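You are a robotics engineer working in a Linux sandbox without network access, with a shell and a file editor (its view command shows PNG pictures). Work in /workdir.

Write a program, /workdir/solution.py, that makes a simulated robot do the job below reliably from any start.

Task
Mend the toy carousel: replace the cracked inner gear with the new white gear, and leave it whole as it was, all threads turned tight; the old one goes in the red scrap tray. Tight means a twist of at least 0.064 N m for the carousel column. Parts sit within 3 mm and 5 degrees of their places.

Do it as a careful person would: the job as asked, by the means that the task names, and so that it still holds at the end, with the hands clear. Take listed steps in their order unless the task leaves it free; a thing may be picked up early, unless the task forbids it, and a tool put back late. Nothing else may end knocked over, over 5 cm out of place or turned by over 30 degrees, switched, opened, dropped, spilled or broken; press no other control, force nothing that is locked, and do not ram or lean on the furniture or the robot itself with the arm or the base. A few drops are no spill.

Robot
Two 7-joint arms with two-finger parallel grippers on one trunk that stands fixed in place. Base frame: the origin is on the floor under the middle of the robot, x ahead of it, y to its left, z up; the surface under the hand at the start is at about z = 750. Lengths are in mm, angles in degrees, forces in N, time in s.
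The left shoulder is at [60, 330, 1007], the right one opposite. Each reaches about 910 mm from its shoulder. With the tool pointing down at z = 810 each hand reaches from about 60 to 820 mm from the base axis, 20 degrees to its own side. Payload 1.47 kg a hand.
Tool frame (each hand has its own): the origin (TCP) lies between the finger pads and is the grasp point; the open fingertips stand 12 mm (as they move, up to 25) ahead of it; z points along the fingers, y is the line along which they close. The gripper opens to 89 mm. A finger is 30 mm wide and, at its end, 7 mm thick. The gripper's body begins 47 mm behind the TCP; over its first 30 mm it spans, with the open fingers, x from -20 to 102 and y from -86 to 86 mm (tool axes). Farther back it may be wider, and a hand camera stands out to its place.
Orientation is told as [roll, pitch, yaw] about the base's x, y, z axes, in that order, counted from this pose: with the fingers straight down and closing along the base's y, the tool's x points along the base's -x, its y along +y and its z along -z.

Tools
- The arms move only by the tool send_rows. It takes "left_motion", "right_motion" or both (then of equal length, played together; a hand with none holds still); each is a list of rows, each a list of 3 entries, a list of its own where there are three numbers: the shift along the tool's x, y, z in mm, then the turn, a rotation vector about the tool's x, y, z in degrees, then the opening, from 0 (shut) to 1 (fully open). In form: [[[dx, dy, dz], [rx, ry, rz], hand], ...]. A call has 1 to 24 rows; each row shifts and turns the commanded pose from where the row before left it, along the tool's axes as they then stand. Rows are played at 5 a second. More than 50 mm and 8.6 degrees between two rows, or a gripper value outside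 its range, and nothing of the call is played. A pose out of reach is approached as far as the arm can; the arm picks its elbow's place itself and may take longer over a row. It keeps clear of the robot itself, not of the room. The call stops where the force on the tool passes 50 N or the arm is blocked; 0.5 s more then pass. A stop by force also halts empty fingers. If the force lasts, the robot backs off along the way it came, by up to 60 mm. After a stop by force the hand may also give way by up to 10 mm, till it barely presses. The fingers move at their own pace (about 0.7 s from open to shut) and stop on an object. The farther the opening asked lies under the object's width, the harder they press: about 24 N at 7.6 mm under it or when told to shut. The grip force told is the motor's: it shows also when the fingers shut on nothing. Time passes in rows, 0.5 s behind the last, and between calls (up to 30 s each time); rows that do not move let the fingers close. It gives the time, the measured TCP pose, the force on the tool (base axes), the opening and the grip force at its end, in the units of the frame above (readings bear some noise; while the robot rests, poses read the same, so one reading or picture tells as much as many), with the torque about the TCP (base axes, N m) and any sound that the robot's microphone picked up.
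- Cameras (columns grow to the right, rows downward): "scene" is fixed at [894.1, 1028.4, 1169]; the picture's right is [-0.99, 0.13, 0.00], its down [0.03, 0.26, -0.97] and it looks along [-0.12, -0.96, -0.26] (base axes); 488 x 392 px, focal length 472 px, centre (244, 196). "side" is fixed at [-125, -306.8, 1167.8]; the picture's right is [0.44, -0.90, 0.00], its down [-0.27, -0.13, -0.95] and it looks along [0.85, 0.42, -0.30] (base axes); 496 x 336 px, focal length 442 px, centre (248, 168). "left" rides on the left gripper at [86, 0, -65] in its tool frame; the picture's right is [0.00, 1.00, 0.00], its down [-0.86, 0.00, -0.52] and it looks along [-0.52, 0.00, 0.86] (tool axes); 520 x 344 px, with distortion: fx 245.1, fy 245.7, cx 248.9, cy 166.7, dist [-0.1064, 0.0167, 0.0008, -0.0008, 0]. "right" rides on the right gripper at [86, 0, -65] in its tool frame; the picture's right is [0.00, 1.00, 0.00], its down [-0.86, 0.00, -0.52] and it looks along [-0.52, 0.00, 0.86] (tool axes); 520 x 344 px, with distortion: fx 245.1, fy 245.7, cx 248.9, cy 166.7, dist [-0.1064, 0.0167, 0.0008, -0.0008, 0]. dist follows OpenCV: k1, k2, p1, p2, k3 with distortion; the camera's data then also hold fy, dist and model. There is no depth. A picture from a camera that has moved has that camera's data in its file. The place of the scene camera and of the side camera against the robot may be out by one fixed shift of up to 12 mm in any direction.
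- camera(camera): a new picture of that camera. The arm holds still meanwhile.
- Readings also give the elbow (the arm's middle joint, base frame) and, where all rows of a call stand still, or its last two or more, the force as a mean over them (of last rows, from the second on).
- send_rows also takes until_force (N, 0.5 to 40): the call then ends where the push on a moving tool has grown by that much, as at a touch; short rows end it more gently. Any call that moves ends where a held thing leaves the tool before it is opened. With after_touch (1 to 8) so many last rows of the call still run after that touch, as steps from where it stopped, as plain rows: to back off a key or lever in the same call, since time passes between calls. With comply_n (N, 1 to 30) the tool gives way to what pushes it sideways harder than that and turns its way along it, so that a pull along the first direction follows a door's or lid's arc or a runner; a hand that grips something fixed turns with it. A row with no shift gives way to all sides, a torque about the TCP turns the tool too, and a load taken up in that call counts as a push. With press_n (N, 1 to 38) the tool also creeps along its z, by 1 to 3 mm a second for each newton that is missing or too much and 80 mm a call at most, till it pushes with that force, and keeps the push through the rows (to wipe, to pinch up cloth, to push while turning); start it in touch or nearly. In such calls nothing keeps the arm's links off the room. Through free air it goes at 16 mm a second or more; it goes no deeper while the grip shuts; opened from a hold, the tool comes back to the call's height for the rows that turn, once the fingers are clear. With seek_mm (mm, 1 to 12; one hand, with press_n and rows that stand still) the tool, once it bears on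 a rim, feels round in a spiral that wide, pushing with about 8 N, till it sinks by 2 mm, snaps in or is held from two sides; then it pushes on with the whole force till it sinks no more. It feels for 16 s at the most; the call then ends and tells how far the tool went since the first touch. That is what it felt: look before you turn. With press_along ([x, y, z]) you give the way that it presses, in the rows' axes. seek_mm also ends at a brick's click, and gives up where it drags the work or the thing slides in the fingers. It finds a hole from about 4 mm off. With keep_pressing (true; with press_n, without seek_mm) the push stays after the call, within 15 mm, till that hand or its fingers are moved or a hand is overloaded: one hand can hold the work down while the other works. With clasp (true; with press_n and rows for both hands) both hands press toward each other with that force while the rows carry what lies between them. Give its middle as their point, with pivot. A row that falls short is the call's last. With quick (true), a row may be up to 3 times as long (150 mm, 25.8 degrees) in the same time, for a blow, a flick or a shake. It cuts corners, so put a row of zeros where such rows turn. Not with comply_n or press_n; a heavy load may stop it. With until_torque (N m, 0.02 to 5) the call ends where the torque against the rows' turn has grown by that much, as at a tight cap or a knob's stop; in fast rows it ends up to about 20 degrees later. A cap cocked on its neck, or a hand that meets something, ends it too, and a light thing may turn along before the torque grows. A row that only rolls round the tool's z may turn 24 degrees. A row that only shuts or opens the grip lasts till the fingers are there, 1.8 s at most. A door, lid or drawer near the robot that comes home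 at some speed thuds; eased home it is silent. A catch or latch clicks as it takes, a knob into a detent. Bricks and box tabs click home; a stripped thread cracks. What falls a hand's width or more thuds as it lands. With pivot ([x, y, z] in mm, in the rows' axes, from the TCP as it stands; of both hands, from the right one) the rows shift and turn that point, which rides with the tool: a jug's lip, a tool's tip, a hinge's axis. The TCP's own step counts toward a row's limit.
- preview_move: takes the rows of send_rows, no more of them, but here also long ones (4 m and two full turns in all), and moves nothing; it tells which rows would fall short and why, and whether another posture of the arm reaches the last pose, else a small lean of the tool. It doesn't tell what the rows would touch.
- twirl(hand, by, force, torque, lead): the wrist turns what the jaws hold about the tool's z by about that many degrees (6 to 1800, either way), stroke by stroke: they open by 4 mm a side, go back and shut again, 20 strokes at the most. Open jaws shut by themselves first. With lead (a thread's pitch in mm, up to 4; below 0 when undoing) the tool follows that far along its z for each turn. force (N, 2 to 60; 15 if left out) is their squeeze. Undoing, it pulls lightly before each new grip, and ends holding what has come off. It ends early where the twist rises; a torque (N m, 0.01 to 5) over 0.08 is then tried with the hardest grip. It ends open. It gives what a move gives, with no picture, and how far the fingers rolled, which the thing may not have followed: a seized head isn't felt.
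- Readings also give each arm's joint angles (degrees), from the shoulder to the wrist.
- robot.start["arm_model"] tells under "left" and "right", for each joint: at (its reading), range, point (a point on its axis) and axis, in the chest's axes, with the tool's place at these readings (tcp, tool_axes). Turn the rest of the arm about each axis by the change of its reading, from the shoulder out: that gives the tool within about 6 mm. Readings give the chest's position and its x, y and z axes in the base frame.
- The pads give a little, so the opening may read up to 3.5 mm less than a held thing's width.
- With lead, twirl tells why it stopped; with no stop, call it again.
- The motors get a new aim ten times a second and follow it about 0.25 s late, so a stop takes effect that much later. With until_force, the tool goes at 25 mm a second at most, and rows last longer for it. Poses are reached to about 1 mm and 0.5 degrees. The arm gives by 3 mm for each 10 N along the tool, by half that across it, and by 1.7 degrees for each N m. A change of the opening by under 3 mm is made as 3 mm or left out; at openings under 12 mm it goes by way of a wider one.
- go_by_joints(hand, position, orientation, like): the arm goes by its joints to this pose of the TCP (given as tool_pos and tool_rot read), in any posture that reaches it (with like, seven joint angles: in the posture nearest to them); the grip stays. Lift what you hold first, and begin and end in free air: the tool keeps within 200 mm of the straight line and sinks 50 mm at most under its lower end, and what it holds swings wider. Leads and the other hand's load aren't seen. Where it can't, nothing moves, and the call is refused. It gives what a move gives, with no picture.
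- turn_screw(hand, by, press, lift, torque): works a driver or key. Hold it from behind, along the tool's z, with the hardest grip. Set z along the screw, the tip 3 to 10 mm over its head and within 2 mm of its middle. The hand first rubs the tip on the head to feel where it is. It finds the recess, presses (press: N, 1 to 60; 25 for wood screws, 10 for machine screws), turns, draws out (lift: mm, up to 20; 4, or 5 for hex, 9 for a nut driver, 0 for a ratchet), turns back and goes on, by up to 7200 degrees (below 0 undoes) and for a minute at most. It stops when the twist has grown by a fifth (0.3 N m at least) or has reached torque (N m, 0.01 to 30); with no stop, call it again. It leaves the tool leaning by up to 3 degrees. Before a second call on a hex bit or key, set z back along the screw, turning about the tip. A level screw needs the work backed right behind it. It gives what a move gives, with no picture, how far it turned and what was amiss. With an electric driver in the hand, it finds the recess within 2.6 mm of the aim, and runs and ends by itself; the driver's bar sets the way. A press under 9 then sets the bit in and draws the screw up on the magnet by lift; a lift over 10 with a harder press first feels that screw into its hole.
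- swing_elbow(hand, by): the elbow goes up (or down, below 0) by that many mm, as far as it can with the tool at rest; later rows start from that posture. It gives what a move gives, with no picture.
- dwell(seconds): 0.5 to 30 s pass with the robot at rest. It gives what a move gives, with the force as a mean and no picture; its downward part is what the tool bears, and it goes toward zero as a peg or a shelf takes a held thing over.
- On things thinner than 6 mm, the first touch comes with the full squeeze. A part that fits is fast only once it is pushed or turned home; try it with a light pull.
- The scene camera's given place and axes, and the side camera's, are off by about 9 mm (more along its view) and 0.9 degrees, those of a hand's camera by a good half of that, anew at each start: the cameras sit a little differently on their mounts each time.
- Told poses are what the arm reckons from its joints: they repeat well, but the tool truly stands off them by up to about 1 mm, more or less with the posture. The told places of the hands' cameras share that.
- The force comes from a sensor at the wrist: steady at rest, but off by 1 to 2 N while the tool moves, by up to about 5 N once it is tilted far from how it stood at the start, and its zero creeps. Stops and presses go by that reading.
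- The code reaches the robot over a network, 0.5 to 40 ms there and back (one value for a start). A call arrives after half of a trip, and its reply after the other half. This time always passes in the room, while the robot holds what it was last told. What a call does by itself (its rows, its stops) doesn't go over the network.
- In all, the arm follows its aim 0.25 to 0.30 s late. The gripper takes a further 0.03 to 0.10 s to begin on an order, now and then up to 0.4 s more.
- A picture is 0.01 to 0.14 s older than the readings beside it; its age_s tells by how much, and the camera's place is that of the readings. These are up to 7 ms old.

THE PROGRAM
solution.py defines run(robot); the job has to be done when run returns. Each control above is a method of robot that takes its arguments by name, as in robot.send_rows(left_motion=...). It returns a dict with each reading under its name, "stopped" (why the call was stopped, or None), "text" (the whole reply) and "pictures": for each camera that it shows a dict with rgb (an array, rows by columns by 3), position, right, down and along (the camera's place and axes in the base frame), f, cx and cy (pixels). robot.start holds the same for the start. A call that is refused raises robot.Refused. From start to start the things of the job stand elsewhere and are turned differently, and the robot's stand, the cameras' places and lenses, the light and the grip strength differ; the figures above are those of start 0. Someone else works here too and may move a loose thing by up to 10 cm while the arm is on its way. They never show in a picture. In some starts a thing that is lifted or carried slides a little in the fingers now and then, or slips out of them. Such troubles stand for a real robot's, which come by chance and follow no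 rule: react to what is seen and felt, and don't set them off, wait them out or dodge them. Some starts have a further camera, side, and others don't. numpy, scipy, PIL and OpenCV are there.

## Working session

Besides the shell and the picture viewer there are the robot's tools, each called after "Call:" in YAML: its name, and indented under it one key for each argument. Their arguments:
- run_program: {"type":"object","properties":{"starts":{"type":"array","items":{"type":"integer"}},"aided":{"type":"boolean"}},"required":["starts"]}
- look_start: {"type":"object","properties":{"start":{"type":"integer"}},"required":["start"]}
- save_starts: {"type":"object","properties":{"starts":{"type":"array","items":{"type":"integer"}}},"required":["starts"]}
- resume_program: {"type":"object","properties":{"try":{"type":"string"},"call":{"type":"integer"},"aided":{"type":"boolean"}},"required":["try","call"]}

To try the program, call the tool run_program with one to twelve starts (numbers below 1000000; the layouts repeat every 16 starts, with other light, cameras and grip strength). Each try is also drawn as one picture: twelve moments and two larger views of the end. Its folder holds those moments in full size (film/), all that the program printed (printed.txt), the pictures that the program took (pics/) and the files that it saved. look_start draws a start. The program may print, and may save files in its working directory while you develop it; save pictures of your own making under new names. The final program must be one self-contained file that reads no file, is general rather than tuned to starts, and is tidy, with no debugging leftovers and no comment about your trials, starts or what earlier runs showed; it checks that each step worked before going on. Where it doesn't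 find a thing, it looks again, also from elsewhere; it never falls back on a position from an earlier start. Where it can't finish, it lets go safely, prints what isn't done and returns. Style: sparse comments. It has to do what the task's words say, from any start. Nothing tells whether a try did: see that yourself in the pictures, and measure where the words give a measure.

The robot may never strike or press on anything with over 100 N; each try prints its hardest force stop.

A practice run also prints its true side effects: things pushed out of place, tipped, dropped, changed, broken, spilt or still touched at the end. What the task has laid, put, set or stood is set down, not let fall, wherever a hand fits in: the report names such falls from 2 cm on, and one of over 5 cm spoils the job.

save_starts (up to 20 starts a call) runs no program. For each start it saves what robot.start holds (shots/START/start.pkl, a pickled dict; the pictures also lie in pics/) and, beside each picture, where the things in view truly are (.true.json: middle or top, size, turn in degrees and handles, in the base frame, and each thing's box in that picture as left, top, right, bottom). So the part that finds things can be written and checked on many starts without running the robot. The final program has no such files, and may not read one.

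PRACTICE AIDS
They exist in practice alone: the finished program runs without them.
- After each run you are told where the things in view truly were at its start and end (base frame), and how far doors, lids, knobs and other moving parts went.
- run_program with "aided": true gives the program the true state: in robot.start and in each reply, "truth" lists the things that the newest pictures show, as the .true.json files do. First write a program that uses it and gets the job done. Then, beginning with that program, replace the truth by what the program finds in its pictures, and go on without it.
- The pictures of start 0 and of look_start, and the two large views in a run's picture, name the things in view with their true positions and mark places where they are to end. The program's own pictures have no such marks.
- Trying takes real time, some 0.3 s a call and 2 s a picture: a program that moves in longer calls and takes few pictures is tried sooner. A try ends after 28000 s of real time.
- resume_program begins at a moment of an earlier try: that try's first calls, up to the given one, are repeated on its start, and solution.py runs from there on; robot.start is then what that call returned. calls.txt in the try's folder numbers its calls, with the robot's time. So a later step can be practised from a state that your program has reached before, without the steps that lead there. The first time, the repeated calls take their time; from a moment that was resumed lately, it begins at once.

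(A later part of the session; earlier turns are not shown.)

Call:
run_program:
  starts: [0,2,3,4,5,7,8,10,12,13,14,15]
  aided: true

```text
start 0: the program ran to its end; ended at 33 s after 18 calls; force stops 0; side effects: none; picture: runs/014_start0/film.png
truly, at the start (base frame, mm): carousel base middle [592.0, 6.0, 804.0], turned -122.0 degrees; white gear middle [806.0, 197.0, 766.0], turned -134.0 degrees; carousel cover middle [592.0, 6.0, 799.0], turned -122.0 degrees; horse platform middle [592.0, 6.0, 855.0], turned -122.0 degrees; striped canopy middle [592.0, 6.0, 941.0], turned -122.0 degrees; carousel column middle [592.0, 6.0, 888.0], turned -122.0 degrees; scrap tray top [498.0, -185.0, 754.0], turned -160.0 degrees; red scrap tray middle [498.0, -185.0, 759.0], turned -160.0 degrees; rear wheels middle [691.0, -402.0, 765.0], turned to 0.0 degrees (shut 0.0, open 360.0)
truly, at the end (base frame, mm): carousel base middle [592.0, 6.0, 804.0], turned -122.0 degrees; white gear middle [806.0, 197.0, 766.0], turned -134.0 degrees; carousel cover middle [592.0, 6.0, 799.0], turned -122.0 degrees; horse platform middle [592.0, 6.0, 855.0], turned -122.0 degrees; striped canopy middle [592.0, 6.0, 941.0], turned -122.0 degrees; carousel column middle [592.0, 6.0, 888.0], turned -122.0 degrees; scrap tray top [498.0, -185.0, 754.0], turned -160.0 degrees; blue spares dish middle [806.0, 197.0, 759.0], turned -134.0 degrees
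truly, parts that move: rear wheels turns from 0 (shut) to 360 (open) degrees: 0 at the start, 0 to 0 on the way, 0 at the end; drive stick turns from 0 (shut) to 25 (open) degrees: -0 at the start, -0 to -0 on the way, -0 at the end
go [ 319.8 -480.  1120. ] p[319.7,-480.6,1119.4] r[-0.3,-0.2,149.9] F[0.0,0.1,-0.1] T[-0.02,0.01,0.0] w88.7 f0.0 
right [11.8, -38.9, -26.6, 121.0, -16.1, 94.8, 19.3]
go [ 319.8  480.  1120. ] p[320.6,479.7,1119.5] r[-0.1,-0.1,-150.1] F[0.2,-0.2,0.2] T[0.0,0.04,0.0] w88.7 f0.1 
left [-13.0, -34.0, -11.2, 121.7, -6.3, 91.8, 7.4]
go [ 592.    6. 1030.] p[591.4,5.6,1030.4] r[-0.1,9.8,48.6] F[0.2,0.1,0.1] T[-0.01,0.04,0.0] w88.7 f0.0 
[23.7, 34.4, 6.8, 59.3, 5.8, 88.5, -102.3]
go [ 592.    6. 1030.] p[591.9,6.2,1030.1] r[0.2,30.4,148.7] F[0.4,0.5,-0.2] T[-0.05,0.02,-0.02] w88.7 f0.0 
[35.0, 7.8, -3.9, 109.0, 1.3, 32.8, -0.9]
go [ 592.    6. 1030.] p[591.4,6.0,1029.3] r[-0.1,10.0,-111.5] F[0.2,0.0,-0.3] T[0.0,0.04,0.0] w88.7 f0.1 
[46.0, 35.5, -18.8, 59.0, 0.9, 88.7, 98.9]
go [ 592.    6. 1010.] p[591.8,6.0,1010.3] r[0.1,0.1,148.6] F[0.4,0.4,0.8] T[-0.07,0.06,0.0] w88.7 f0.1 
[31.6, 31.0, -0.5, 67.5, 0.4, 81.4, -0.2]
go [ 402.3 -162.8 1150. ] p[402.8,-163.5,1150.3] r[0.0,30.8,124.9] F[0.4,-0.3,-0.6] T[0.0,0.03,-0.01] w88.7 f0.0 
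[44.2, 1.2, 11.2, 97.5, -0.5, 50.5, 0.4]
go [ 572.4   17.9 1150. ] p[571.8,17.3,1150.7] r[0.2,31.0,148.6] F[-0.2,-0.1,0.2] T[0.02,-0.01,0.01] w88.7 f0.0 
[31.3, 1.0, 0.1, 97.8, 0.4, 50.3, -0.4]
go [ 654.9  252.  1150. ] p[654.9,252.7,1149.7] r[0.0,30.9,172.7] F[0.4,0.0,0.0] T[0.0,0.04,-0.01] w88.7 f0.1 
[18.3, 1.0, -10.9, 98.0, 0.2, 50.1, 0.0]

start 2: the program ran to its end; ended at 33 s after 18 calls; force stops 0; side effects: none; picture: runs/014_start2/film.png
truly, at the start (base frame, mm): carousel base middle [656.0, 107.0, 804.0], turned -131.0 degrees; white gear middle [874.0, 251.0, 766.0], turned -107.0 degrees; carousel cover middle [656.0, 107.0, 799.0], turned -131.0 degrees; horse platform middle [656.0, 107.0, 855.0], turned -131.0 degrees; striped canopy middle [656.0, 107.0, 941.0], turned -131.0 degrees; carousel column middle [656.0, 107.0, 888.0], turned -131.0 degrees; scrap tray top [608.0, -82.0, 754.0], turned -143.0 degrees; red scrap tray middle [608.0, -82.0, 759.0], turned -143.0 degrees
truly, at the end (base frame, mm): carousel base middle [656.0, 107.0, 804.0], turned -131.0 degrees; white gear middle [874.0, 251.0, 766.0], turned -107.0 degrees; carousel cover middle [656.0, 107.0, 799.0], turned -131.0 degrees; horse platform middle [656.0, 107.0, 855.0], turned -131.0 degrees; striped canopy middle [656.0, 107.0, 941.0], turned -131.0 degrees; carousel column middle [656.0, 107.0, 888.0], turned -131.0 degrees; scrap tray top [608.0, -82.0, 754.0], turned -143.0 degrees
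truly, parts that move: drive stick turns from 0 (shut) to 25 (open) degrees: -0 at the start, -0 to -0 on the way, -0 at the end
go [ 319.8 -480.  1120. ] p[319.9,-480.6,1120.8] r[-0.1,-0.2,149.9] F[0.1,0.0,0.1] T[0.0,0.01,-0.01] w88.8 f0.1 
right [-22.8, -33.1, -4.9, 121.5, -2.6, 91.7, 3.1]
go [ 319.8  480.  1120. ] p[320.9,480.6,1120.8] r[0.1,0.1,-149.9] F[-0.4,0.2,0.0] T[-0.02,-0.06,-0.01] w88.8 f0.0 
left [-2.9, -35.4, -17.7, 121.3, -10.2, 92.7, 12.1]
go [ 650.   109.2 1030. ] p[649.0,108.0,1030.3] r[0.0,10.1,59.1] F[0.2,0.4,-0.1] T[-0.05,0.02,0.01] w88.8 f0.0 
[20.8, 37.1, -7.3, 54.6, 14.1, 91.3, -106.0]
go [ 656.  107. 1030.] p[655.0,106.4,1030.4] r[0.3,30.2,159.4] F[-0.2,0.2,-0.3] T[-0.03,-0.05,-0.02] w88.8 f0.0 
[42.6, 11.2, -23.5, 105.5, 8.4, 34.2, -5.7]
go [ 650.   109.2 1030. ] p[649.3,108.6,1030.0] r[0.0,10.2,-100.5] F[-0.1,-0.1,-0.2] T[0.01,-0.01,-0.01] w88.8 f0.1 
[44.4, 41.4, -38.5, 54.7, 14.1, 91.2, 93.2]
go [ 650.   109.2 1010. ] p[650.0,108.3,1010.6] r[0.1,-0.1,159.3] F[-0.2,0.0,0.0] T[0.0,-0.04,0.0] w88.8 f0.1 
[33.1, 34.7, -20.4, 63.4, 11.7, 83.8, -6.0]
go [ 488.8  -89.7 1150. ] p[489.5,-89.8,1151.0] r[-0.1,30.8,135.5] F[0.4,0.2,0.0] T[0.0,0.03,-0.02] w88.8 f0.0 
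[54.0, 1.2, -9.7, 97.4, 0.3, 50.6, -0.3]
go [ 622.   119.7 1150. ] p[621.6,120.0,1150.7] r[0.3,31.1,159.7] F[-0.1,-0.3,-0.3] T[0.04,-0.06,0.02] w88.8 f0.1 
[40.0, 0.9, -19.8, 98.1, 0.7, 50.0, -0.3]
go [ 659.   365.2 1150. ] p[658.6,364.9,1150.8] r[0.1,31.0,-176.6] F[-0.2,-0.2,-0.4] T[0.04,-0.06,-0.01] w88.8 f0.0 
[26.0, 1.0, -29.7, 98.1, 0.9, 50.1, -0.6]

start 3: the program ran to its end; ended at 33 s after 18 calls; force stops 0; side effects: none; picture: runs/014_start3/film.png
truly, at the start (base frame, mm): carousel base middle [665.0, 94.0, 804.0], turned -154.0 degrees; white gear middle [824.0, 240.0, 766.0], turned -150.0 degrees; carousel cover middle [665.0, 94.0, 799.0], turned -154.0 degrees; horse platform middle [665.0, 94.0, 855.0], turned -154.0 degrees; striped canopy middle [665.0, 94.0, 941.0], turned -154.0 degrees; carousel column middle [665.0, 94.0, 888.0], turned -154.0 degrees; scrap tray top [500.0, -36.0, 754.0], turned -141.0 degrees; red scrap tray middle [500.0, -36.0, 759.0], turned -141.0 degrees
truly, at the end (base frame, mm): carousel base middle [665.0, 94.0, 804.0], turned -154.0 degrees; white gear middle [824.0, 240.0, 766.0], turned -150.0 degrees; carousel cover middle [665.0, 94.0, 799.0], turned -154.0 degrees; horse platform middle [665.0, 94.0, 855.0], turned -154.0 degrees; striped canopy middle [665.0, 94.0, 941.0], turned -154.0 degrees; carousel column middle [665.0, 94.0, 888.0], turned -154.0 degrees; scrap tray top [500.0, -36.0, 754.0], turned -141.0 degrees; blue spares dish middle [824.0, 240.0, 759.0], turned -150.0 degrees
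truly, parts that move: drive stick turns from 0 (shut) to 25 (open) degrees: -0 at the start, -0 to -0 on the way, -0 at the end
go [ 319.8 -480.  1120. ] p[319.8,-480.1,1120.4] r[-0.2,0.0,149.8] F[0.1,0.2,0.1] T[-0.03,0.01,0.0] w88.8 f0.1 
right [13.9, -39.8, -27.5, 121.0, -17.1, 95.2, 20.7]
go [ 319.8  480.  1120. ] p[319.6,479.7,1121.5] r[0.0,0.1,-149.8] F[-0.1,-0.2,0.4] T[0.03,-0.01,0.0] w88.8 f0.0 
left [14.7, -40.0, -27.7, 120.8, -17.5, 95.5, 21.2]
go [ 646.9  101.1 1030. ] p[646.5,100.4,1031.0] r[0.1,10.0,58.7] F[0.0,-0.5,0.5] T[0.03,0.0,0.0] w88.8 f0.0 
[33.0, 40.1, -30.1, 53.2, 28.1, 94.5, -111.6]
go [ 665.   94. 1030.] p[664.8,94.2,1030.4] r[0.0,30.2,158.8] F[-0.1,0.7,0.0] T[-0.09,-0.02,-0.04] w88.8 f0.0 
[69.3, 20.8, -54.5, 101.1, 27.7, 38.2, -17.6]
go [ 646.9  101.1 1030. ] p[647.2,100.7,1030.3] r[-0.1,10.1,-101.4] F[-0.1,-0.2,0.1] T[0.02,-0.01,0.01] w88.8 f0.0 
[53.6, 50.1, -63.5, 52.8, 33.6, 96.0, 85.2]
go [ 646.9  101.1 1010. ] p[646.9,100.6,1010.1] r[0.3,0.1,158.6] F[-0.5,0.3,-0.1] T[-0.05,-0.08,0.0] w88.8 f0.0 
[47.9, 40.3, -46.4, 63.1, 28.3, 86.9, -13.8]
go [ 482.9  -95.6 1150. ] p[482.6,-95.8,1151.2] r[0.2,31.1,134.9] F[-0.3,-0.2,-0.2] T[0.02,-0.04,0.02] w88.8 f0.0 
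[92.4, 1.3, -47.9, 97.9, 1.8, 50.1, -1.1]
go [ 619.  112. 1150.] p[619.6,112.2,1150.6] r[-0.2,30.7,158.5] F[-0.2,-0.1,0.3] T[0.01,-0.01,0.02] w88.8 f0.1 
[76.2, 2.2, -56.0, 97.4, 2.6, 50.6, -1.8]
go [ 659.4  356.8 1150. ] p[659.7,356.9,1150.2] r[-0.1,30.8,-177.7] F[-0.3,-0.3,0.4] T[0.01,-0.02,0.0] w88.8 f0.0 
[68.5, 3.6, -73.2, 97.7, 5.4, 50.5, -3.7]

start 4: the program ran to its end; ended at 57 s after 33 calls; force stops 0; side effects: none; picture: runs/014_start4/film.png
truly, at the start (base frame, mm): carousel base middle [642.0, -142.0, 804.0], turned -139.0 degrees; white gear middle [819.0, 165.0, 766.0], turned -159.0 degrees; carousel cover middle [642.0, -142.0, 799.0], turned -139.0 degrees; horse platform middle [642.0, -142.0, 855.0], turned -139.0 degrees; striped canopy middle [642.0, -142.0, 941.0], turned -139.0 degrees; carousel column middle [642.0, -142.0, 888.0], turned -139.0 degrees; scrap tray top [485.0, -232.0, 754.0], turned -125.0 degrees; red scrap tray middle [485.0, -232.0, 759.0], turned -125.0 degrees
truly, at the end (base frame, mm): carousel base middle [642.0, -142.0, 804.0], turned -139.0 degrees; white gear middle [819.0, 165.0, 766.0], turned -159.0 degrees; carousel cover middle [642.0, -142.0, 799.0], turned -139.0 degrees; horse platform middle [642.0, -142.0, 855.0], turned -139.0 degrees; striped canopy middle [642.0, -142.0, 941.0], turned -139.0 degrees; carousel column middle [642.0, -142.0, 888.0], turned -139.0 degrees; scrap tray top [485.0, -232.0, 754.0], turned -125.0 degrees; blue spares dish middle [819.0, 165.0, 759.0], turned -159.0 degrees
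truly, parts that move: drive stick turns from 0 (shut) to 25 (open) degrees: -0 at the start, -0 to -0 on the way, -0 at the end; front wheels turns from 0 (shut) to 360 (open) degrees: 0 at the start, 0 to 0 on the way, 0 at the end; light button slides from 0 (shut) to 3 (open) mm: -0 at the start, -0 to -0 on the way, -0 at the end; rear wheels turns from 0 (shut) to 360 (open) degrees: 0 at the start, 0 to 0 on the way, 0 at the end
 -2.1, 91.4, 2.8]
go [ 319.8 -480.  1120. ] p[319.4,-480.2,1121.2] r[0.1,0.1,150.0] F[-0.1,0.3,0.1] T[-0.04,0.01,0.0] w88.7 f0.0 
right [4.9, -37.2, -22.3, 121.2, -13.4, 93.8, 15.9]
go [ 642. -142. 1030.] p[642.2,-142.8,1031.6] r[0.0,10.1,97.8] F[-0.3,-0.1,0.4] T[0.02,-0.03,0.01] w88.7 f0.2 
[19.3, 31.3, 3.8, 63.7, -11.8, 87.7, 105.6]
go [ 642. -142. 1030.] p[642.0,-141.6,1030.5] r[-0.1,30.0,-162.2] F[-0.8,0.0,0.0] T[0.0,-0.1,-0.01] w88.7 f0.0 
[4.2, 6.1, 14.1, 111.1, -2.6, 33.0, 1.9]
go [ 642. -142. 1030.] p[642.1,-141.3,1030.1] r[-0.1,9.8,-61.8] F[-0.2,0.0,0.1] T[0.0,-0.03,-0.01] w88.7 f0.1 
[-1.0, 33.0, 24.3, 63.9, -3.3, 87.0, -98.0]
go [ 642. -142. 1010.] p[642.9,-142.2,1011.4] r[0.1,0.2,-162.3] F[0.4,-0.1,0.2] T[0.01,0.06,0.0] w88.7 f0.0 
[12.7, 28.4, 7.4, 71.6, -3.6, 80.0, 2.2]
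go [ 507.5   69.7 1150. ] p[506.9,69.4,1151.0] r[0.1,31.1,-138.2] F[-0.4,-0.1,-0.5] T[0.03,-0.06,-0.01] w88.7 f0.2 
[23.1, 0.9, 18.9, 98.0, -0.6, 50.1, 0.4]
go [ 631.  -145.6 1150. ] p[632.0,-145.5,1150.2] r[-0.2,31.0,-162.0] F[-0.4,0.1,-0.2] T[-0.01,-0.06,0.0] w88.7 f0.0 
[10.9, 1.1, 6.9, 97.8, 0.2, 50.1, -0.3]
go [ 656.7 -392.4 1150. ] p[657.1,-392.9,1150.1] r[0.2,31.0,174.2] F[-0.7,-0.1,-0.2] T[0.0,-0.1,0.02] w88.7 f0.0 
[-1.1, 1.0, -4.9, 97.9, 0.0, 50.1, -0.2]
go [ 319.8 -480.  1120. ] p[319.3,-479.3,1120.2] r[-0.3,0.2,149.9] F[0.5,0.1,0.2] T[0.0,0.08,0.0] w88.7 f0.2 
right [-11.8, -34.7, -12.1, 121.9, -6.6, 91.8, 8.0]
go [ 549.3  -66.8 1030. ] p[548.5,-67.5,1028.4] r[0.2,10.0,40.9] F[0.1,0.0,-0.1] T[0.0,0.02,0.0] w88.7 f0.1 
[24.5, 38.3, 20.1, 55.0, -2.4, 90.2, -98.4]
go [ 588.1  -98.3 1030. ] p[587.4,-99.0,1029.1] r[0.0,30.2,141.1] F[0.1,0.1,-0.1] T[-0.01,0.0,0.0] w88.7 f0.1 
[36.4, 19.0, 3.2, 94.1, -1.9, 36.8, 1.5]
go [ 549.3  -66.8 1030. ] p[549.9,-66.7,1029.0] r[-0.2,9.9,-119.0] F[0.2,0.1,0.1] T[-0.01,0.03,0.0] w88.7 f0.1 
[50.1, 37.8, -13.7, 54.5, -1.3, 90.4, 100.1]
go [ 549.3  -66.8 1010. ] p[549.6,-67.4,1010.0] r[0.1,0.0,140.8] F[0.2,-0.1,0.2] T[0.01,0.03,0.0] w88.7 f0.0 
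[36.1, 33.4, 4.6, 63.9, -2.5, 82.8, 1.1]
go [ 333.2 -204.2 1150. ] p[332.3,-204.1,1149.3] r[-0.2,30.9,116.9] F[-0.2,-0.1,0.4] T[0.03,0.0,0.01] w88.7 f0.0 
[46.7, 1.0, 16.5, 98.1, -0.7, 50.1, 0.4]
go [ 526.   -47.9 1150. ] p[526.5,-47.5,1149.6] r[0.3,30.9,141.3] F[0.0,0.3,0.1] T[-0.04,0.01,-0.01] w88.7 f0.0 
[33.7, 1.0, 5.2, 97.9, 0.2, 50.2, 0.0]
go [ 639.1  173.  1150. ] p[637.8,171.3,1150.4] r[0.0,31.1,164.9] F[0.0,0.2,0.2] T[-0.02,0.01,-0.01] w88.7 f0.0 
[21.0, 0.8, -5.7, 98.2, -0.1, 49.9, 0.3]

start 5: the program ran to its end; ended at 33 s after 18 calls; force stops 0; side effects: none; picture: runs/014_start5/film.png
truly, at the start (base frame, mm): carousel base middle [647.0, 126.0, 804.0], turned -132.0 degrees; white gear middle [759.0, 356.0, 766.0], turned -75.0 degrees; carousel cover middle [647.0, 126.0, 799.0], turned -132.0 degrees; horse platform middle [647.0, 126.0, 855.0], turned -132.0 degrees; striped canopy middle [647.0, 126.0, 941.0], turned -132.0 degrees; carousel column middle [647.0, 126.0, 888.0], turned -132.0 degrees; scrap tray top [697.0, -118.0, 754.0], turned -51.0 degrees; red scrap tray middle [697.0, -118.0, 759.0], turned -51.0 degrees
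truly, at the end (base frame, mm): carousel base middle [647.0, 126.0, 804.0], turned -132.0 degrees; white gear middle [759.0, 356.0, 766.0], turned -75.0 degrees; carousel cover middle [647.0, 126.0, 799.0], turned -132.0 degrees; horse platform middle [647.0, 126.0, 855.0], turned -132.0 degrees; striped canopy middle [647.0, 126.0, 941.0], turned -132.0 degrees; carousel column middle [647.0, 126.0, 888.0], turned -132.0 degrees; scrap tray top [697.0, -118.0, 754.0], turned -51.0 degrees; blue spares dish middle [759.0, 356.0, 759.0], turned -75.0 degrees; carousel leaflet middle [956.0, 453.0, 883.0], turned -90.0 degrees
go [ 319.8 -480.  1120. ] p[319.3,-479.9,1120.3] r[0.1,0.1,149.8] F[0.2,0.3,0.1] T[-0.04,0.03,0.01] w88.8 f0.0 
right [-18.5, -33.8, -7.6, 121.8, -4.3, 91.7, 5.3]
go [ 319.8  480.  1120. ] p[319.9,479.7,1120.7] r[0.1,0.0,-150.1] F[-0.2,0.0,0.1] T[0.02,-0.04,-0.01] w88.8 f0.1 
left [10.9, -38.8, -25.8, 121.0, -15.8, 94.7, 18.8]
go [ 647.  126. 1030.] p[647.4,126.6,1029.2] r[0.0,9.9,60.9] F[-0.1,-0.1,-0.4] T[0.02,-0.02,-0.01] w88.8 f0.1 
[30.6, 36.4, -26.7, 58.8, 24.7, 91.5, -111.2]
go [ 647.  126. 1030.] p[647.8,126.5,1030.6] r[0.3,30.2,160.8] F[-0.4,0.2,0.1] T[0.01,-0.03,-0.01] w88.8 f0.0 
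[61.3, 10.7, -44.7, 108.6, 14.1, 34.1, -9.8]
go [ 647.  126. 1030.] p[647.8,126.2,1030.0] r[-0.2,10.2,-98.9] F[0.0,-0.3,0.1] T[0.02,-0.03,-0.01] w88.8 f0.1 
[51.4, 44.5, -55.2, 57.8, 24.9, 92.2, 88.0]
go [ 647.  126. 1010.] p[647.6,126.4,1010.9] r[-0.2,0.2,160.9] F[-0.6,0.0,0.1] T[0.01,-0.08,-0.02] w88.8 f0.0 
[42.8, 35.2, -37.5, 67.4, 20.5, 83.5, -10.6]
go [ 498.5  -79.5 1150. ] p[498.5,-79.6,1150.5] r[0.1,31.2,137.1] F[-0.6,-0.4,-0.1] T[0.07,-0.05,0.03] w88.8 f0.0 
[71.2, 1.0, -28.4, 98.1, 0.7, 49.9, -0.4]
go [ 626.8  133.  1150. ] p[627.5,133.5,1150.6] r[0.1,30.7,161.0] F[-0.3,-0.4,-0.1] T[0.05,-0.02,0.03] w88.8 f0.0 
[56.0, 1.6, -37.5, 97.4, 1.5, 50.7, -0.9]
go [ 658.   379.3 1150. ] p[658.6,378.7,1150.3] r[0.4,31.1,-175.4] F[-0.3,-0.8,0.0] T[0.08,-0.03,0.04] w88.8 f0.1 
[40.8, 1.5, -46.2, 97.9, 2.2, 50.0, -1.6]

start 7: the program ran to its end; ended at 33 s after 18 calls; force stops 0; side effects: none; picture: runs/014_start7/film.png
truly, at the start (base frame, mm): carousel base middle [676.0, 140.0, 804.0], turned -107.0 degrees; white gear middle [773.0, 334.0, 766.0], turned -83.0 degrees; carousel cover middle [676.0, 140.0, 799.0], turned -107.0 degrees; horse platform middle [676.0, 140.0, 855.0], turned -107.0 degrees; striped canopy middle [676.0, 140.0, 941.0], turned -107.0 degrees; carousel column middle [676.0, 140.0, 888.0], turned -107.0 degrees; scrap tray top [683.0, -107.0, 754.0], turned -93.0 degrees
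truly, at the end (base frame, mm): carousel base middle [676.0, 140.0, 804.0], turned -107.0 degrees; white gear middle [773.0, 334.0, 766.0], turned -83.0 degrees; carousel cover middle [676.0, 140.0, 799.0], turned -107.0 degrees; horse platform middle [676.0, 140.0, 855.0], turned -107.0 degrees; striped canopy middle [676.0, 140.0, 941.0], turned -107.0 degrees; carousel column middle [676.0, 140.0, 888.0], turned -107.0 degrees; scrap tray top [683.0, -107.0, 754.0], turned -93.0 degrees; blue spares dish middle [773.0, 334.0, 759.0], turned -83.0 degrees; carousel leaflet middle [965.0, 468.0, 883.0], turned -89.0 degrees
go [ 319.8 -480.  1120. ] p[320.8,-480.1,1120.2] r[-0.2,-0.1,150.2] F[0.1,0.2,-0.3] T[-0.03,0.01,0.0] w88.8 f0.0 
right [-11.8, -34.0, -12.1, 121.5, -6.5, 92.0, 7.7]
go [ 319.8  480.  1120. ] p[319.5,479.9,1120.1] r[0.3,0.0,-149.9] F[0.0,-0.2,-0.2] T[0.04,-0.01,0.0] w88.8 f0.1 
left [10.3, -38.7, -25.6, 121.1, -15.5, 94.5, 18.7]
go [ 662.   144.3 1030. ] p[662.5,144.2,1029.3] r[0.2,9.9,62.9] F[0.2,-0.3,0.4] T[0.06,0.03,-0.01] w88.8 f0.1 
[26.9, 39.5, -26.0, 53.6, 25.4, 93.6, -110.5]
go [ 676.  140. 1030.] p[676.4,139.7,1030.4] r[0.4,30.4,163.1] F[-0.4,-0.9,-0.3] T[0.12,-0.06,0.04] w88.8 f0.1 
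[59.2, 16.9, -46.6, 102.8, 21.3, 36.2, -13.8]
go [ 662.   144.3 1030. ] p[661.6,144.1,1029.9] r[0.1,10.1,-96.8] F[-0.3,-0.3,-0.5] T[0.05,-0.03,0.0] w88.8 f0.0 
[48.5, 47.6, -58.3, 54.0, 29.0, 94.2, 87.2]
go [ 662.   144.3 1010. ] p[662.1,144.0,1010.3] r[0.1,0.0,162.9] F[0.2,-0.3,-0.2] T[0.03,0.03,0.0] w88.8 f0.0 
[41.5, 39.0, -41.7, 63.2, 24.9, 86.1, -12.1]
go [ 512.7  -63.8 1150. ] p[512.7,-63.5,1150.5] r[0.0,30.7,139.2] F[-0.1,-0.1,-0.3] T[0.01,-0.02,-0.01] w88.8 f0.0 
[76.1, 1.4, -35.5, 97.6, 1.0, 50.6, -0.4]
go [ 633.3  153.2 1150. ] p[634.4,152.9,1150.1] r[0.3,31.0,162.7] F[0.1,-0.1,-0.3] T[0.01,-0.02,-0.02] w88.8 f0.0 
[60.5, 1.6, -44.1, 97.8, 2.2, 50.1, -1.7]
go [ 655.9  400.3 1150. ] p[656.6,400.7,1149.6] r[0.1,31.2,-173.3] F[0.0,-0.4,-0.2] T[0.05,-0.04,0.02] w88.8 f0.0 
[45.0, 1.5, -52.5, 98.2, 2.0, 49.7, -1.4]

start 8: the program ran to its end; ended at 34 s after 18 calls; force stops 0; side effects: none; picture: runs/014_start8/film.png
truly, at the start (base frame, mm): carousel base middle [679.0, 58.0, 804.0], turned 164.0 degrees; white gear middle [921.0, 201.0, 766.0], turned -135.0 degrees; carousel cover middle [679.0, 58.0, 799.0], turned 164.0 degrees; horse platform middle [679.0, 58.0, 855.0], turned 164.0 degrees; striped canopy middle [679.0, 58.0, 941.0], turned 164.0 degrees; carousel column middle [679.0, 58.0, 888.0], turned 164.0 degrees; scrap tray top [541.0, -152.0, 754.0], turned -108.0 degrees; red scrap tray middle [541.0, -152.0, 759.0], turned -108.0 degrees
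truly, at the end (base frame, mm): carousel base middle [679.0, 58.0, 804.0], turned 164.0 degrees; white gear middle [921.0, 201.0, 766.0], turned -135.0 degrees; carousel cover middle [679.0, 58.0, 799.0], turned 164.0 degrees; horse platform middle [679.0, 58.0, 855.0], turned 164.0 degrees; striped canopy middle [679.0, 58.0, 941.0], turned 164.0 degrees; carousel column middle [679.0, 58.0, 888.0], turned 164.0 degrees; scrap tray top [541.0, -152.0, 754.0], turned -108.0 degrees
go [ 319.8 -480.  1120. ] p[319.7,-480.5,1118.3] r[-0.1,0.2,149.8] F[0.5,0.1,-0.3] T[0.0,0.06,0.01] w88.8 f0.0 
right [-9.4, -34.8, -13.7, 122.1, -7.7, 91.8, 9.2]
go [ 319.8  480.  1120. ] p[320.3,480.4,1119.8] r[0.1,0.1,-150.3] F[0.0,0.3,-0.1] T[-0.03,0.01,0.0] w88.8 f0.0 
left [-18.0, -33.7, -8.0, 121.8, -4.3, 91.5, 4.9]
go [ 636.8   76.6 1030. ] p[636.7,75.5,1029.6] r[0.2,10.0,56.3] F[0.4,0.3,0.1] T[-0.04,0.07,-0.01] w88.8 f0.1 
[15.3, 37.5, 8.6, 54.3, 4.6, 90.6, -101.4]
go [ 679.   58. 1030.] p[678.9,57.0,1029.9] r[-0.2,30.1,156.1] F[-0.7,-0.4,-0.4] T[0.05,-0.12,0.04] w88.8 f0.0 
[30.3, 18.4, -7.4, 95.0, 3.6, 36.7, -2.3]
go [ 636.8   76.6 1030. ] p[636.9,76.9,1029.9] r[-0.1,10.1,-103.7] F[-0.6,0.4,0.3] T[-0.08,-0.09,-0.02] w88.8 f0.0 
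[41.4, 39.2, -26.1, 54.5, 6.1, 90.6, 96.7]
go [ 636.8   76.6 1010. ] p[637.0,76.6,1010.4] r[0.2,-0.1,156.4] F[0.0,0.0,-0.1] T[0.0,0.01,-0.01] w88.8 f0.0 
[28.0, 33.6, -7.0, 63.6, 4.1, 83.2, -2.0]
go [ 464.6 -113.  1150. ] p[463.9,-112.0,1150.6] r[-0.4,30.9,132.2] F[-0.1,0.2,-0.8] T[-0.04,-0.05,0.0] w88.8 f0.0 
[43.3, 0.8, 4.4, 98.0, -0.5, 50.3, 0.2]
go [ 609.3   88.6 1150. ] p[609.5,88.1,1149.6] r[0.4,31.1,156.4] F[-0.7,-0.1,-0.5] T[0.02,-0.15,0.03] w88.8 f0.1 
[30.1, 0.9, -6.5, 98.1, 0.7, 49.9, -0.4]
go [ 660.   331.6 1150. ] p[660.1,331.0,1149.6] r[0.2,30.9,-179.8] F[-0.7,-0.2,-0.2] T[0.03,-0.11,0.0] w88.8 f0.0 
[16.9, 1.0, -17.2, 98.0, 0.7, 50.1, -0.4]

start 10: the program ran to its end; ended at 33 s after 18 calls; force stops 0; side effects: none; picture: runs/014_start10/film.png
truly, at the start (base frame, mm): carousel base middle [674.0, -14.0, 804.0], turned -121.0 degrees; white gear middle [862.0, 73.0, 766.0], turned -125.0 degrees; carousel cover middle [674.0, -14.0, 799.0], turned -121.0 degrees; horse platform middle [674.0, -14.0, 855.0], turned -121.0 degrees; striped canopy middle [674.0, -14.0, 941.0], turned -121.0 degrees; carousel column middle [674.0, -14.0, 888.0], turned -121.0 degrees; scrap tray top [595.0, -237.0, 754.0], turned -145.0 degrees; red scrap tray middle [595.0, -237.0, 759.0], turned -145.0 degrees
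truly, at the end (base frame, mm): carousel base middle [674.0, -14.0, 804.0], turned -121.0 degrees; white gear middle [862.0, 73.0, 766.0], turned -125.0 degrees; carousel cover middle [674.0, -14.0, 799.0], turned -121.0 degrees; horse platform middle [674.0, -14.0, 855.0], turned -121.0 degrees; striped canopy middle [674.0, -14.0, 941.0], turned -121.0 degrees; carousel column middle [674.0, -14.0, 888.0], turned -121.0 degrees; scrap tray top [595.0, -237.0, 754.0], turned -145.0 degrees
go [ 319.8 -480.  1120. ] p[319.5,-479.8,1121.2] r[0.0,0.0,149.8] F[-0.2,0.5,0.1] T[-0.07,-0.02,0.0] w88.9 f0.0 
right [-4.3, -35.3, -16.8, 121.3, -9.6, 92.8, 11.6]
go [ 319.8  480.  1120. ] p[319.7,480.2,1120.6] r[0.2,-0.3,-150.2] F[0.0,-0.1,0.0] T[0.03,-0.01,-0.01] w88.9 f0.1 
left [-16.1, -33.5, -9.3, 121.4, -4.9, 92.1, 5.8]
go [ 609.6   22.1 1030. ] p[610.8,21.7,1030.9] r[0.2,9.8,50.7] F[0.7,-0.3,0.4] T[0.05,0.09,-0.02] w88.9 f0.1 
[20.6, 37.8, 9.3, 53.7, 3.9, 90.9, -101.3]
go [ 653.2   -2.4 1030. ] p[654.3,-2.1,1030.1] r[0.4,30.2,151.1] F[0.6,-0.3,0.1] T[0.07,0.07,0.02] w88.9 f0.1 
[35.0, 19.2, -6.8, 93.8, 4.0, 37.0, -2.3]
go [ 609.6   22.1 1030. ] p[609.5,21.9,1030.1] r[0.1,10.2,-109.2] F[-0.1,-0.2,-0.3] T[0.03,-0.02,-0.01] w88.9 f0.1 
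[47.2, 38.8, -26.2, 55.1, 6.0, 90.1, 96.9]
go [ 609.6   22.1 1010. ] p[609.2,22.2,1010.3] r[0.2,-0.1,150.7] F[0.6,0.3,0.0] T[-0.04,0.08,0.0] w88.9 f0.0 
[33.5, 33.4, -6.9, 63.9, 3.9, 83.0, -2.0]
go [ 420. -150. 1150.] p[420.2,-150.3,1150.0] r[-0.1,31.1,126.8] F[0.3,-0.7,-0.3] T[0.09,0.04,0.03] w88.9 f0.0 
[48.6, 1.0, 4.6, 98.1, -0.2, 49.9, 0.1]
go [ 583.4   36.7 1150. ] p[583.9,36.6,1150.7] r[0.3,31.2,150.9] F[0.0,-1.0,-0.5] T[0.12,-0.03,0.07] w88.9 f0.0 
[35.4, 0.9, -6.3, 98.0, 0.5, 49.9, -0.2]
go [ 657.4  273.7 1150. ] p[657.0,273.2,1150.7] r[0.0,30.9,174.7] F[-0.8,-1.3,0.1] T[0.17,-0.1,0.11] w88.9 f0.0 
[22.1, 1.0, -16.8, 97.9, 0.4, 50.3, -0.1]

start 12: the program ran to its end; ended at 30 s after 17 calls; force stops 0; side effects: none; picture: runs/014_start12/film.png
truly, at the start (base frame, mm): carousel base middle [302.0, 600.0, 804.0], turned -87.0 degrees; white gear middle [380.0, 822.0, 766.0], turned -70.0 degrees; carousel cover middle [302.0, 600.0, 799.0], turned -87.0 degrees; horse platform middle [302.0, 600.0, 855.0], turned -87.0 degrees; striped canopy middle [302.0, 600.0, 941.0], turned -87.0 degrees; carousel column middle [302.0, 600.0, 888.0], turned -87.0 degrees; scrap tray top [420.0, 342.0, 754.0], turned -110.0 degrees; red scrap tray middle [420.0, 342.0, 759.0], turned -110.0 degrees
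truly, at the end (base frame, mm): carousel base middle [302.0, 600.0, 804.0], turned -87.0 degrees; white gear middle [380.0, 822.0, 766.0], turned -70.0 degrees; carousel cover middle [302.0, 600.0, 799.0], turned -87.0 degrees; horse platform middle [302.0, 600.0, 855.0], turned -87.0 degrees; striped canopy middle [302.0, 600.0, 941.0], turned -87.0 degrees; carousel column middle [302.0, 600.0, 888.0], turned -87.0 degrees; scrap tray top [420.0, 342.0, 754.0], turned -110.0 degrees
truly, parts that move: drive stick turns from 0 (shut) to 25 (open) degrees: -0 at the start, -0 to -0 on the way, -0 at the end
go [ 319.8 -480.  1120. ] p[320.1,-480.0,1120.7] r[-0.2,0.0,150.0] F[0.2,-0.2,0.3] T[0.02,0.03,0.0] w88.8 f0.1 
right [-21.5, -33.3, -5.8, 121.6, -3.0, 91.6, 3.6]
go [ 319.8  480.  1120. ] p[320.1,479.6,1120.9] r[0.0,0.1,-150.0] F[0.0,-0.2,-0.1] T[0.02,0.0,-0.02] w88.8 f0.0 
left [-41.0, -33.6, 7.4, 121.7, 4.1, 91.6, -4.7]
go [ 302.  600. 1030.] p[302.5,600.3,1030.6] r[0.1,10.1,128.2] F[0.0,0.1,0.2] T[-0.02,0.0,-0.02] w88.8 f0.0 
[-24.8, -22.9, -24.8, 127.0, 0.5, 75.8, -99.6]
go [ 302.  600. 1030.] p[301.4,600.0,1029.9] r[-0.1,30.0,-131.9] F[-0.2,-0.6,0.1] T[0.09,-0.03,0.01] w88.8 f0.0 
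[-55.0, -46.6, 6.2, 155.8, 7.8, 40.8, -5.9]
go [ 302.  600. 1030.] p[301.8,600.6,1030.8] r[0.0,9.7,-31.5] F[-0.5,-0.3,0.0] T[0.04,-0.07,-0.02] w88.8 f0.1 
[-94.3, -29.8, 42.2, 126.8, 10.1, 76.8, 90.0]
go [ 302.  600. 1010.] p[301.8,599.8,1011.0] r[0.0,-0.1,-131.9] F[-0.2,-0.5,-0.1] T[0.07,-0.04,-0.01] w88.8 f0.1 
[-70.1, -23.6, 18.8, 131.4, 7.9, 71.3, -7.2]
go [ 467.5  431.8 1150. ] p[467.7,431.3,1150.3] r[0.0,30.9,-165.8] F[0.0,-0.5,-0.1] T[0.09,-0.03,0.05] w88.8 f0.0 
[-50.0, -38.8, 25.3, 128.5, 25.3, 58.0, -19.2]
go [ 340.3  642.8 1150. ] p[339.8,643.4,1150.6] r[0.3,30.9,-131.8] F[0.1,-1.0,0.5] T[0.13,0.02,0.04] w88.8 f0.1 
[-68.4, -35.4, 14.5, 129.2, 14.3, 54.9, -11.1]
go [ 116.7  746.1 1150. ] p[117.2,746.0,1150.1] r[0.2,31.1,-97.7] F[-0.4,-1.0,0.4] T[0.12,-0.05,-0.03] w88.8 f0.1 
[-87.9, -34.3, 4.1, 129.9, 4.1, 53.2, -3.1]

start 13: the program ran to its end; ended at 31 s after 17 calls; force stops 0; side effects: none; picture: runs/014_start13/film.png
truly, at the start (base frame, mm): carousel base middle [417.0, 387.0, 804.0], turned -143.0 degrees; white gear middle [477.0, 621.0, 766.0], turned -115.0 degrees; carousel cover middle [417.0, 387.0, 799.0], turned -143.0 degrees; horse platform middle [417.0, 387.0, 855.0], turned -143.0 degrees; striped canopy middle [417.0, 387.0, 941.0], turned -143.0 degrees; carousel column middle [417.0, 387.0, 888.0], turned -143.0 degrees; scrap tray top [534.0, 119.0, 754.0], turned -92.0 degrees
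truly, at the end (base frame, mm): carousel base middle [417.0, 387.0, 804.0], turned -143.0 degrees; white gear middle [477.0, 621.0, 766.0], turned -115.0 degrees; carousel cover middle [417.0, 387.0, 799.0], turned -143.0 degrees; horse platform middle [417.0, 387.0, 855.0], turned -143.0 degrees; striped canopy middle [417.0, 387.0, 941.0], turned -143.0 degrees; carousel column middle [417.0, 387.0, 888.0], turned -143.0 degrees; scrap tray top [534.0, 119.0, 754.0], turned -92.0 degrees; blue spares dish middle [477.0, 621.0, 759.0], turned -115.0 degrees
go [ 319.8 -480.  1120. ] p[319.1,-481.0,1118.8] r[-0.2,-0.2,149.5] F[-0.1,-0.1,0.0] T[0.0,-0.02,0.0] w88.8 f0.0 
right [-13.0, -34.0, -11.5, 121.7, -6.2, 91.9, 7.7]
go [ 319.8  480.  1120. ] p[320.0,480.6,1120.4] r[-0.2,-0.1,-150.2] F[0.3,-0.2,-0.2] T[0.03,0.03,0.01] w88.8 f0.1 
left [-17.8, -33.5, -8.1, 121.6, -4.6, 91.7, 5.1]
go [ 417.  387. 1030.] p[417.7,387.6,1030.2] r[0.0,9.9,89.1] F[-0.1,-0.2,-0.3] T[0.01,-0.02,0.01] w88.8 f0.1 
[18.1, -23.9, -27.9, 127.2, -1.2, 75.7, -98.2]
go [ 417.  387. 1030.] p[417.5,387.9,1030.0] r[0.3,30.2,-170.5] F[0.4,0.1,-0.6] T[0.0,0.0,0.0] w88.8 f0.0 
[-13.5, -46.5, 3.8, 156.0, 5.1, 40.4, -3.7]
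go [ 417.  387. 1030.] p[417.2,386.6,1030.1] r[0.0,9.9,-71.0] F[0.0,-0.1,-0.1] T[0.02,0.01,0.01] w88.8 f0.0 
[-51.2, -28.5, 39.4, 127.3, 8.0, 76.2, 91.7]
go [ 417.  387. 1010.] p[417.8,387.8,1010.9] r[0.0,0.0,-171.1] F[0.1,-0.4,0.3] T[0.05,0.02,0.01] w88.8 f0.0 
[-27.8, -23.3, 16.0, 131.6, 6.6, 71.0, -6.3]
go [ 440.5  152.3 1150. ] p[441.3,152.2,1150.9] r[-0.1,30.7,155.1] F[0.7,0.3,-0.1] T[-0.05,0.08,-0.05] w88.8 f0.0 
[-8.7, -37.8, 23.8, 128.2, 23.3, 57.7, -17.9]
go [ 474.7  396.2 1150. ] p[475.0,397.4,1149.9] r[0.1,31.2,-170.8] F[0.2,-0.4,-0.1] T[0.06,0.01,0.03] w88.8 f0.1 
[-27.5, -35.4, 13.2, 129.7, 12.9, 54.1, -10.0]
go [ 366.3  617.4 1150. ] p[366.9,615.6,1150.1] r[-0.2,31.0,-137.0] F[0.2,-0.1,0.0] T[0.02,0.03,0.01] w88.8 f0.2 
[-46.8, -34.3, 3.0, 129.8, 2.4, 53.5, -1.8]

start 14: the program ran to its end; ended at 32 s after 18 calls; force stops 0; side effects: none; picture: runs/014_start14/film.png
truly, at the start (base frame, mm): carousel base middle [628.0, 159.0, 804.0], turned -170.0 degrees; white gear middle [863.0, 265.0, 766.0], turned -157.0 degrees; carousel cover middle [628.0, 159.0, 799.0], turned -170.0 degrees; horse platform middle [628.0, 159.0, 855.0], turned -170.0 degrees; striped canopy middle [628.0, 159.0, 941.0], turned -170.0 degrees; carousel column middle [628.0, 159.0, 888.0], turned -170.0 degrees; scrap tray top [559.0, -46.0, 754.0], turned -107.0 degrees
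truly, at the end (base frame, mm): carousel base middle [628.0, 159.0, 804.0], turned -170.0 degrees; white gear middle [863.0, 265.0, 766.0], turned -157.0 degrees; carousel cover middle [628.0, 159.0, 799.0], turned -170.0 degrees; horse platform middle [628.0, 159.0, 855.0], turned -170.0 degrees; striped canopy middle [628.0, 159.0, 941.0], turned -170.0 degrees; carousel column middle [628.0, 159.0, 888.0], turned -170.0 degrees; scrap tray top [559.0, -46.0, 754.0], turned -107.0 degrees
go [ 319.8 -480.  1120. ] p[319.0,-480.3,1118.9] r[-0.2,0.0,149.8] F[0.3,-0.1,0.2] T[0.02,0.04,0.0] w88.8 f0.0 
right [-20.2, -33.7, -6.7, 122.1, -3.5, 91.5, 4.3]
go [ 319.8  480.  1120. ] p[319.6,480.6,1120.0] r[0.2,0.2,-150.0] F[-0.2,0.1,0.3] T[0.0,-0.03,0.0] w88.8 f0.0 
left [-14.2, -34.1, -10.6, 121.8, -5.8, 91.7, 6.8]
go [ 628.  159. 1030.] p[628.5,159.9,1029.7] r[0.1,10.1,63.2] F[0.0,0.2,0.0] T[-0.03,-0.01,0.0] w88.8 f0.0 
[13.7, 26.4, -1.4, 71.4, 10.4, 84.9, -105.5]
go [ 628.  159. 1030.] p[628.6,159.7,1030.8] r[0.1,30.0,163.5] F[0.1,0.1,-0.3] T[0.0,-0.03,0.01] w88.8 f0.1 
[23.9, 2.5, -7.3, 115.3, 0.5, 32.2, -0.2]
go [ 628.  159. 1030.] p[628.5,160.0,1028.8] r[0.0,10.0,-96.4] F[-0.2,0.2,-0.4] T[-0.03,-0.03,-0.01] w88.8 f0.1 
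[33.0, 27.0, -17.7, 72.0, -2.0, 83.9, 100.8]
go [ 628.  159. 1010.] p[628.2,159.6,1010.8] r[0.2,0.0,163.3] F[-0.2,0.3,0.0] T[-0.04,-0.03,0.01] w88.8 f0.1 
[18.3, 23.8, -2.2, 78.3, 1.1, 77.9, -0.7]
go [ 508.3  -58.4 1150. ] p[508.3,-57.3,1150.3] r[0.0,30.7,139.1] F[0.5,0.6,-0.1] T[-0.08,0.05,-0.05] w88.8 f0.0 
[31.1, -0.3, 9.7, 99.3, 0.1, 50.3, -0.1]
go [ 628.  159. 1150.] p[627.7,158.7,1151.1] r[0.2,31.2,163.3] F[0.0,0.4,0.4] T[-0.04,0.01,-0.02] w88.8 f0.1 
[18.4, -0.5, -1.7, 99.6, 0.3, 49.8, -0.2]
go [ 648.3  406.3 1150. ] p[648.3,406.0,1149.7] r[0.1,31.0,-172.7] F[-0.2,-0.2,-0.5] T[-0.01,-0.07,0.0] w88.8 f0.0 
[5.8, -0.4, -13.1, 99.6, 0.1, 49.8, -0.2]

start 15: the program ran to its end; ended at 30 s after 17 calls; force stops 0; side effects: none; picture: runs/014_start15/film.png
truly, at the start (base frame, mm): carousel base middle [468.0, 378.0, 804.0], turned -113.0 degrees; white gear middle [463.0, 651.0, 766.0], turned -92.0 degrees; carousel cover middle [468.0, 378.0, 799.0], turned -113.0 degrees; horse platform middle [468.0, 378.0, 855.0], turned -113.0 degrees; striped canopy middle [468.0, 378.0, 941.0], turned -113.0 degrees; carousel column middle [468.0, 378.0, 888.0], turned -113.0 degrees; scrap tray top [478.0, 125.0, 754.0], turned -87.0 degrees; blue spares dish middle [463.0, 651.0, 759.0], turned -92.0 degrees; red scrap tray middle [478.0, 125.0, 759.0], turned -87.0 degrees
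truly, at the end (base frame, mm): carousel base middle [468.0, 378.0, 804.0], turned -113.0 degrees; white gear middle [463.0, 651.0, 766.0], turned -92.0 degrees; carousel cover middle [468.0, 378.0, 799.0], turned -113.0 degrees; horse platform middle [468.0, 378.0, 855.0], turned -113.0 degrees; striped canopy middle [468.0, 378.0, 941.0], turned -113.0 degrees; carousel column middle [468.0, 378.0, 888.0], turned -113.0 degrees; scrap tray top [478.0, 125.0, 754.0], turned -87.0 degrees; blue spares dish middle [463.0, 651.0, 759.0], turned -92.0 degrees
truly, parts that move: drive stick turns from 0 (shut) to 25 (open) degrees: -0 at the start, -0 to -0 on the way, -0 at the end
go [ 319.8 -480.  1120. ] p[319.4,-480.3,1121.0] r[-0.1,-0.2,149.9] F[0.0,0.0,0.0] T[0.0,0.01,0.0] w88.8 f0.0 
right [-16.9, -33.6, -8.8, 121.4, -4.8, 92.1, 5.7]
go [ 319.8  480.  1120. ] p[319.8,480.1,1118.8] r[0.1,0.2,-150.0] F[-0.1,0.0,-0.1] T[-0.01,-0.01,0.0] w88.8 f0.1 
left [-15.0, -34.2, -10.0, 122.2, -5.6, 91.4, 6.6]
go [ 468.  378. 1030.] p[468.1,378.4,1029.4] r[0.2,10.2,86.9] F[0.4,0.4,-0.1] T[-0.07,0.05,0.01] w88.8 f0.0 
[19.3, -12.7, -28.5, 118.5, 4.1, 75.1, -102.7]
go [ 468.  378. 1030.] p[468.1,377.6,1028.6] r[0.1,29.7,-173.1] F[-0.5,0.7,-0.2] T[-0.09,-0.08,-0.06] w88.8 f0.0 
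[-8.5, -34.1, 1.7, 149.0, 1.7, 35.4, -1.1]
go [ 468.  378. 1030.] p[468.5,378.0,1029.1] r[0.2,10.0,-73.2] F[-0.4,-0.1,0.2] T[0.02,-0.05,0.0] w88.8 f0.1 
[-38.1, -13.8, 33.1, 118.9, -2.5, 74.4, 101.5]
go [ 468.  378. 1010.] p[468.2,377.7,1010.3] r[-0.2,0.0,-173.3] F[-0.3,0.0,0.0] T[0.0,-0.05,0.0] w88.8 f0.0 
[-22.8, -13.1, 14.8, 123.1, 3.4, 69.7, -2.9]
go [ 432.9  136.7 1150. ] p[433.4,137.1,1149.2] r[0.0,31.1,152.7] F[0.1,1.1,-1.0] T[-0.17,-0.06,-0.08] w88.8 f0.0 
[-4.2, -37.7, 22.4, 129.1, 22.3, 56.6, -17.2]
go [ 477.1  379.1 1150. ] p[477.4,379.3,1149.8] r[0.2,30.8,-173.4] F[-0.5,0.4,-0.2] T[-0.06,-0.07,-0.05] w88.8 f0.0 
[-23.6, -34.8, 12.2, 129.3, 11.9, 54.6, -9.3]
go [ 377.9  604.5 1150. ] p[377.4,605.0,1149.5] r[0.0,30.8,-139.0] F[-1.0,0.3,-0.1] T[-0.03,-0.15,-0.06] w88.8 f0.1 
[-43.0, -34.1, 1.5, 129.7, 1.3, 53.5, -0.9]
```

```bash
cd /workdir; ls runs
```

```text
002_start1
003_start1
004_start1
005_start1
006_start1
007_start1
008_start1
009_start1
010_start8
011_start1
012_start1
014_start0
014_start10
014_start12
014_start13
014_start14
014_start15
014_start2
014_start3
014_start4
014_start5
014_start7
014_start8
```

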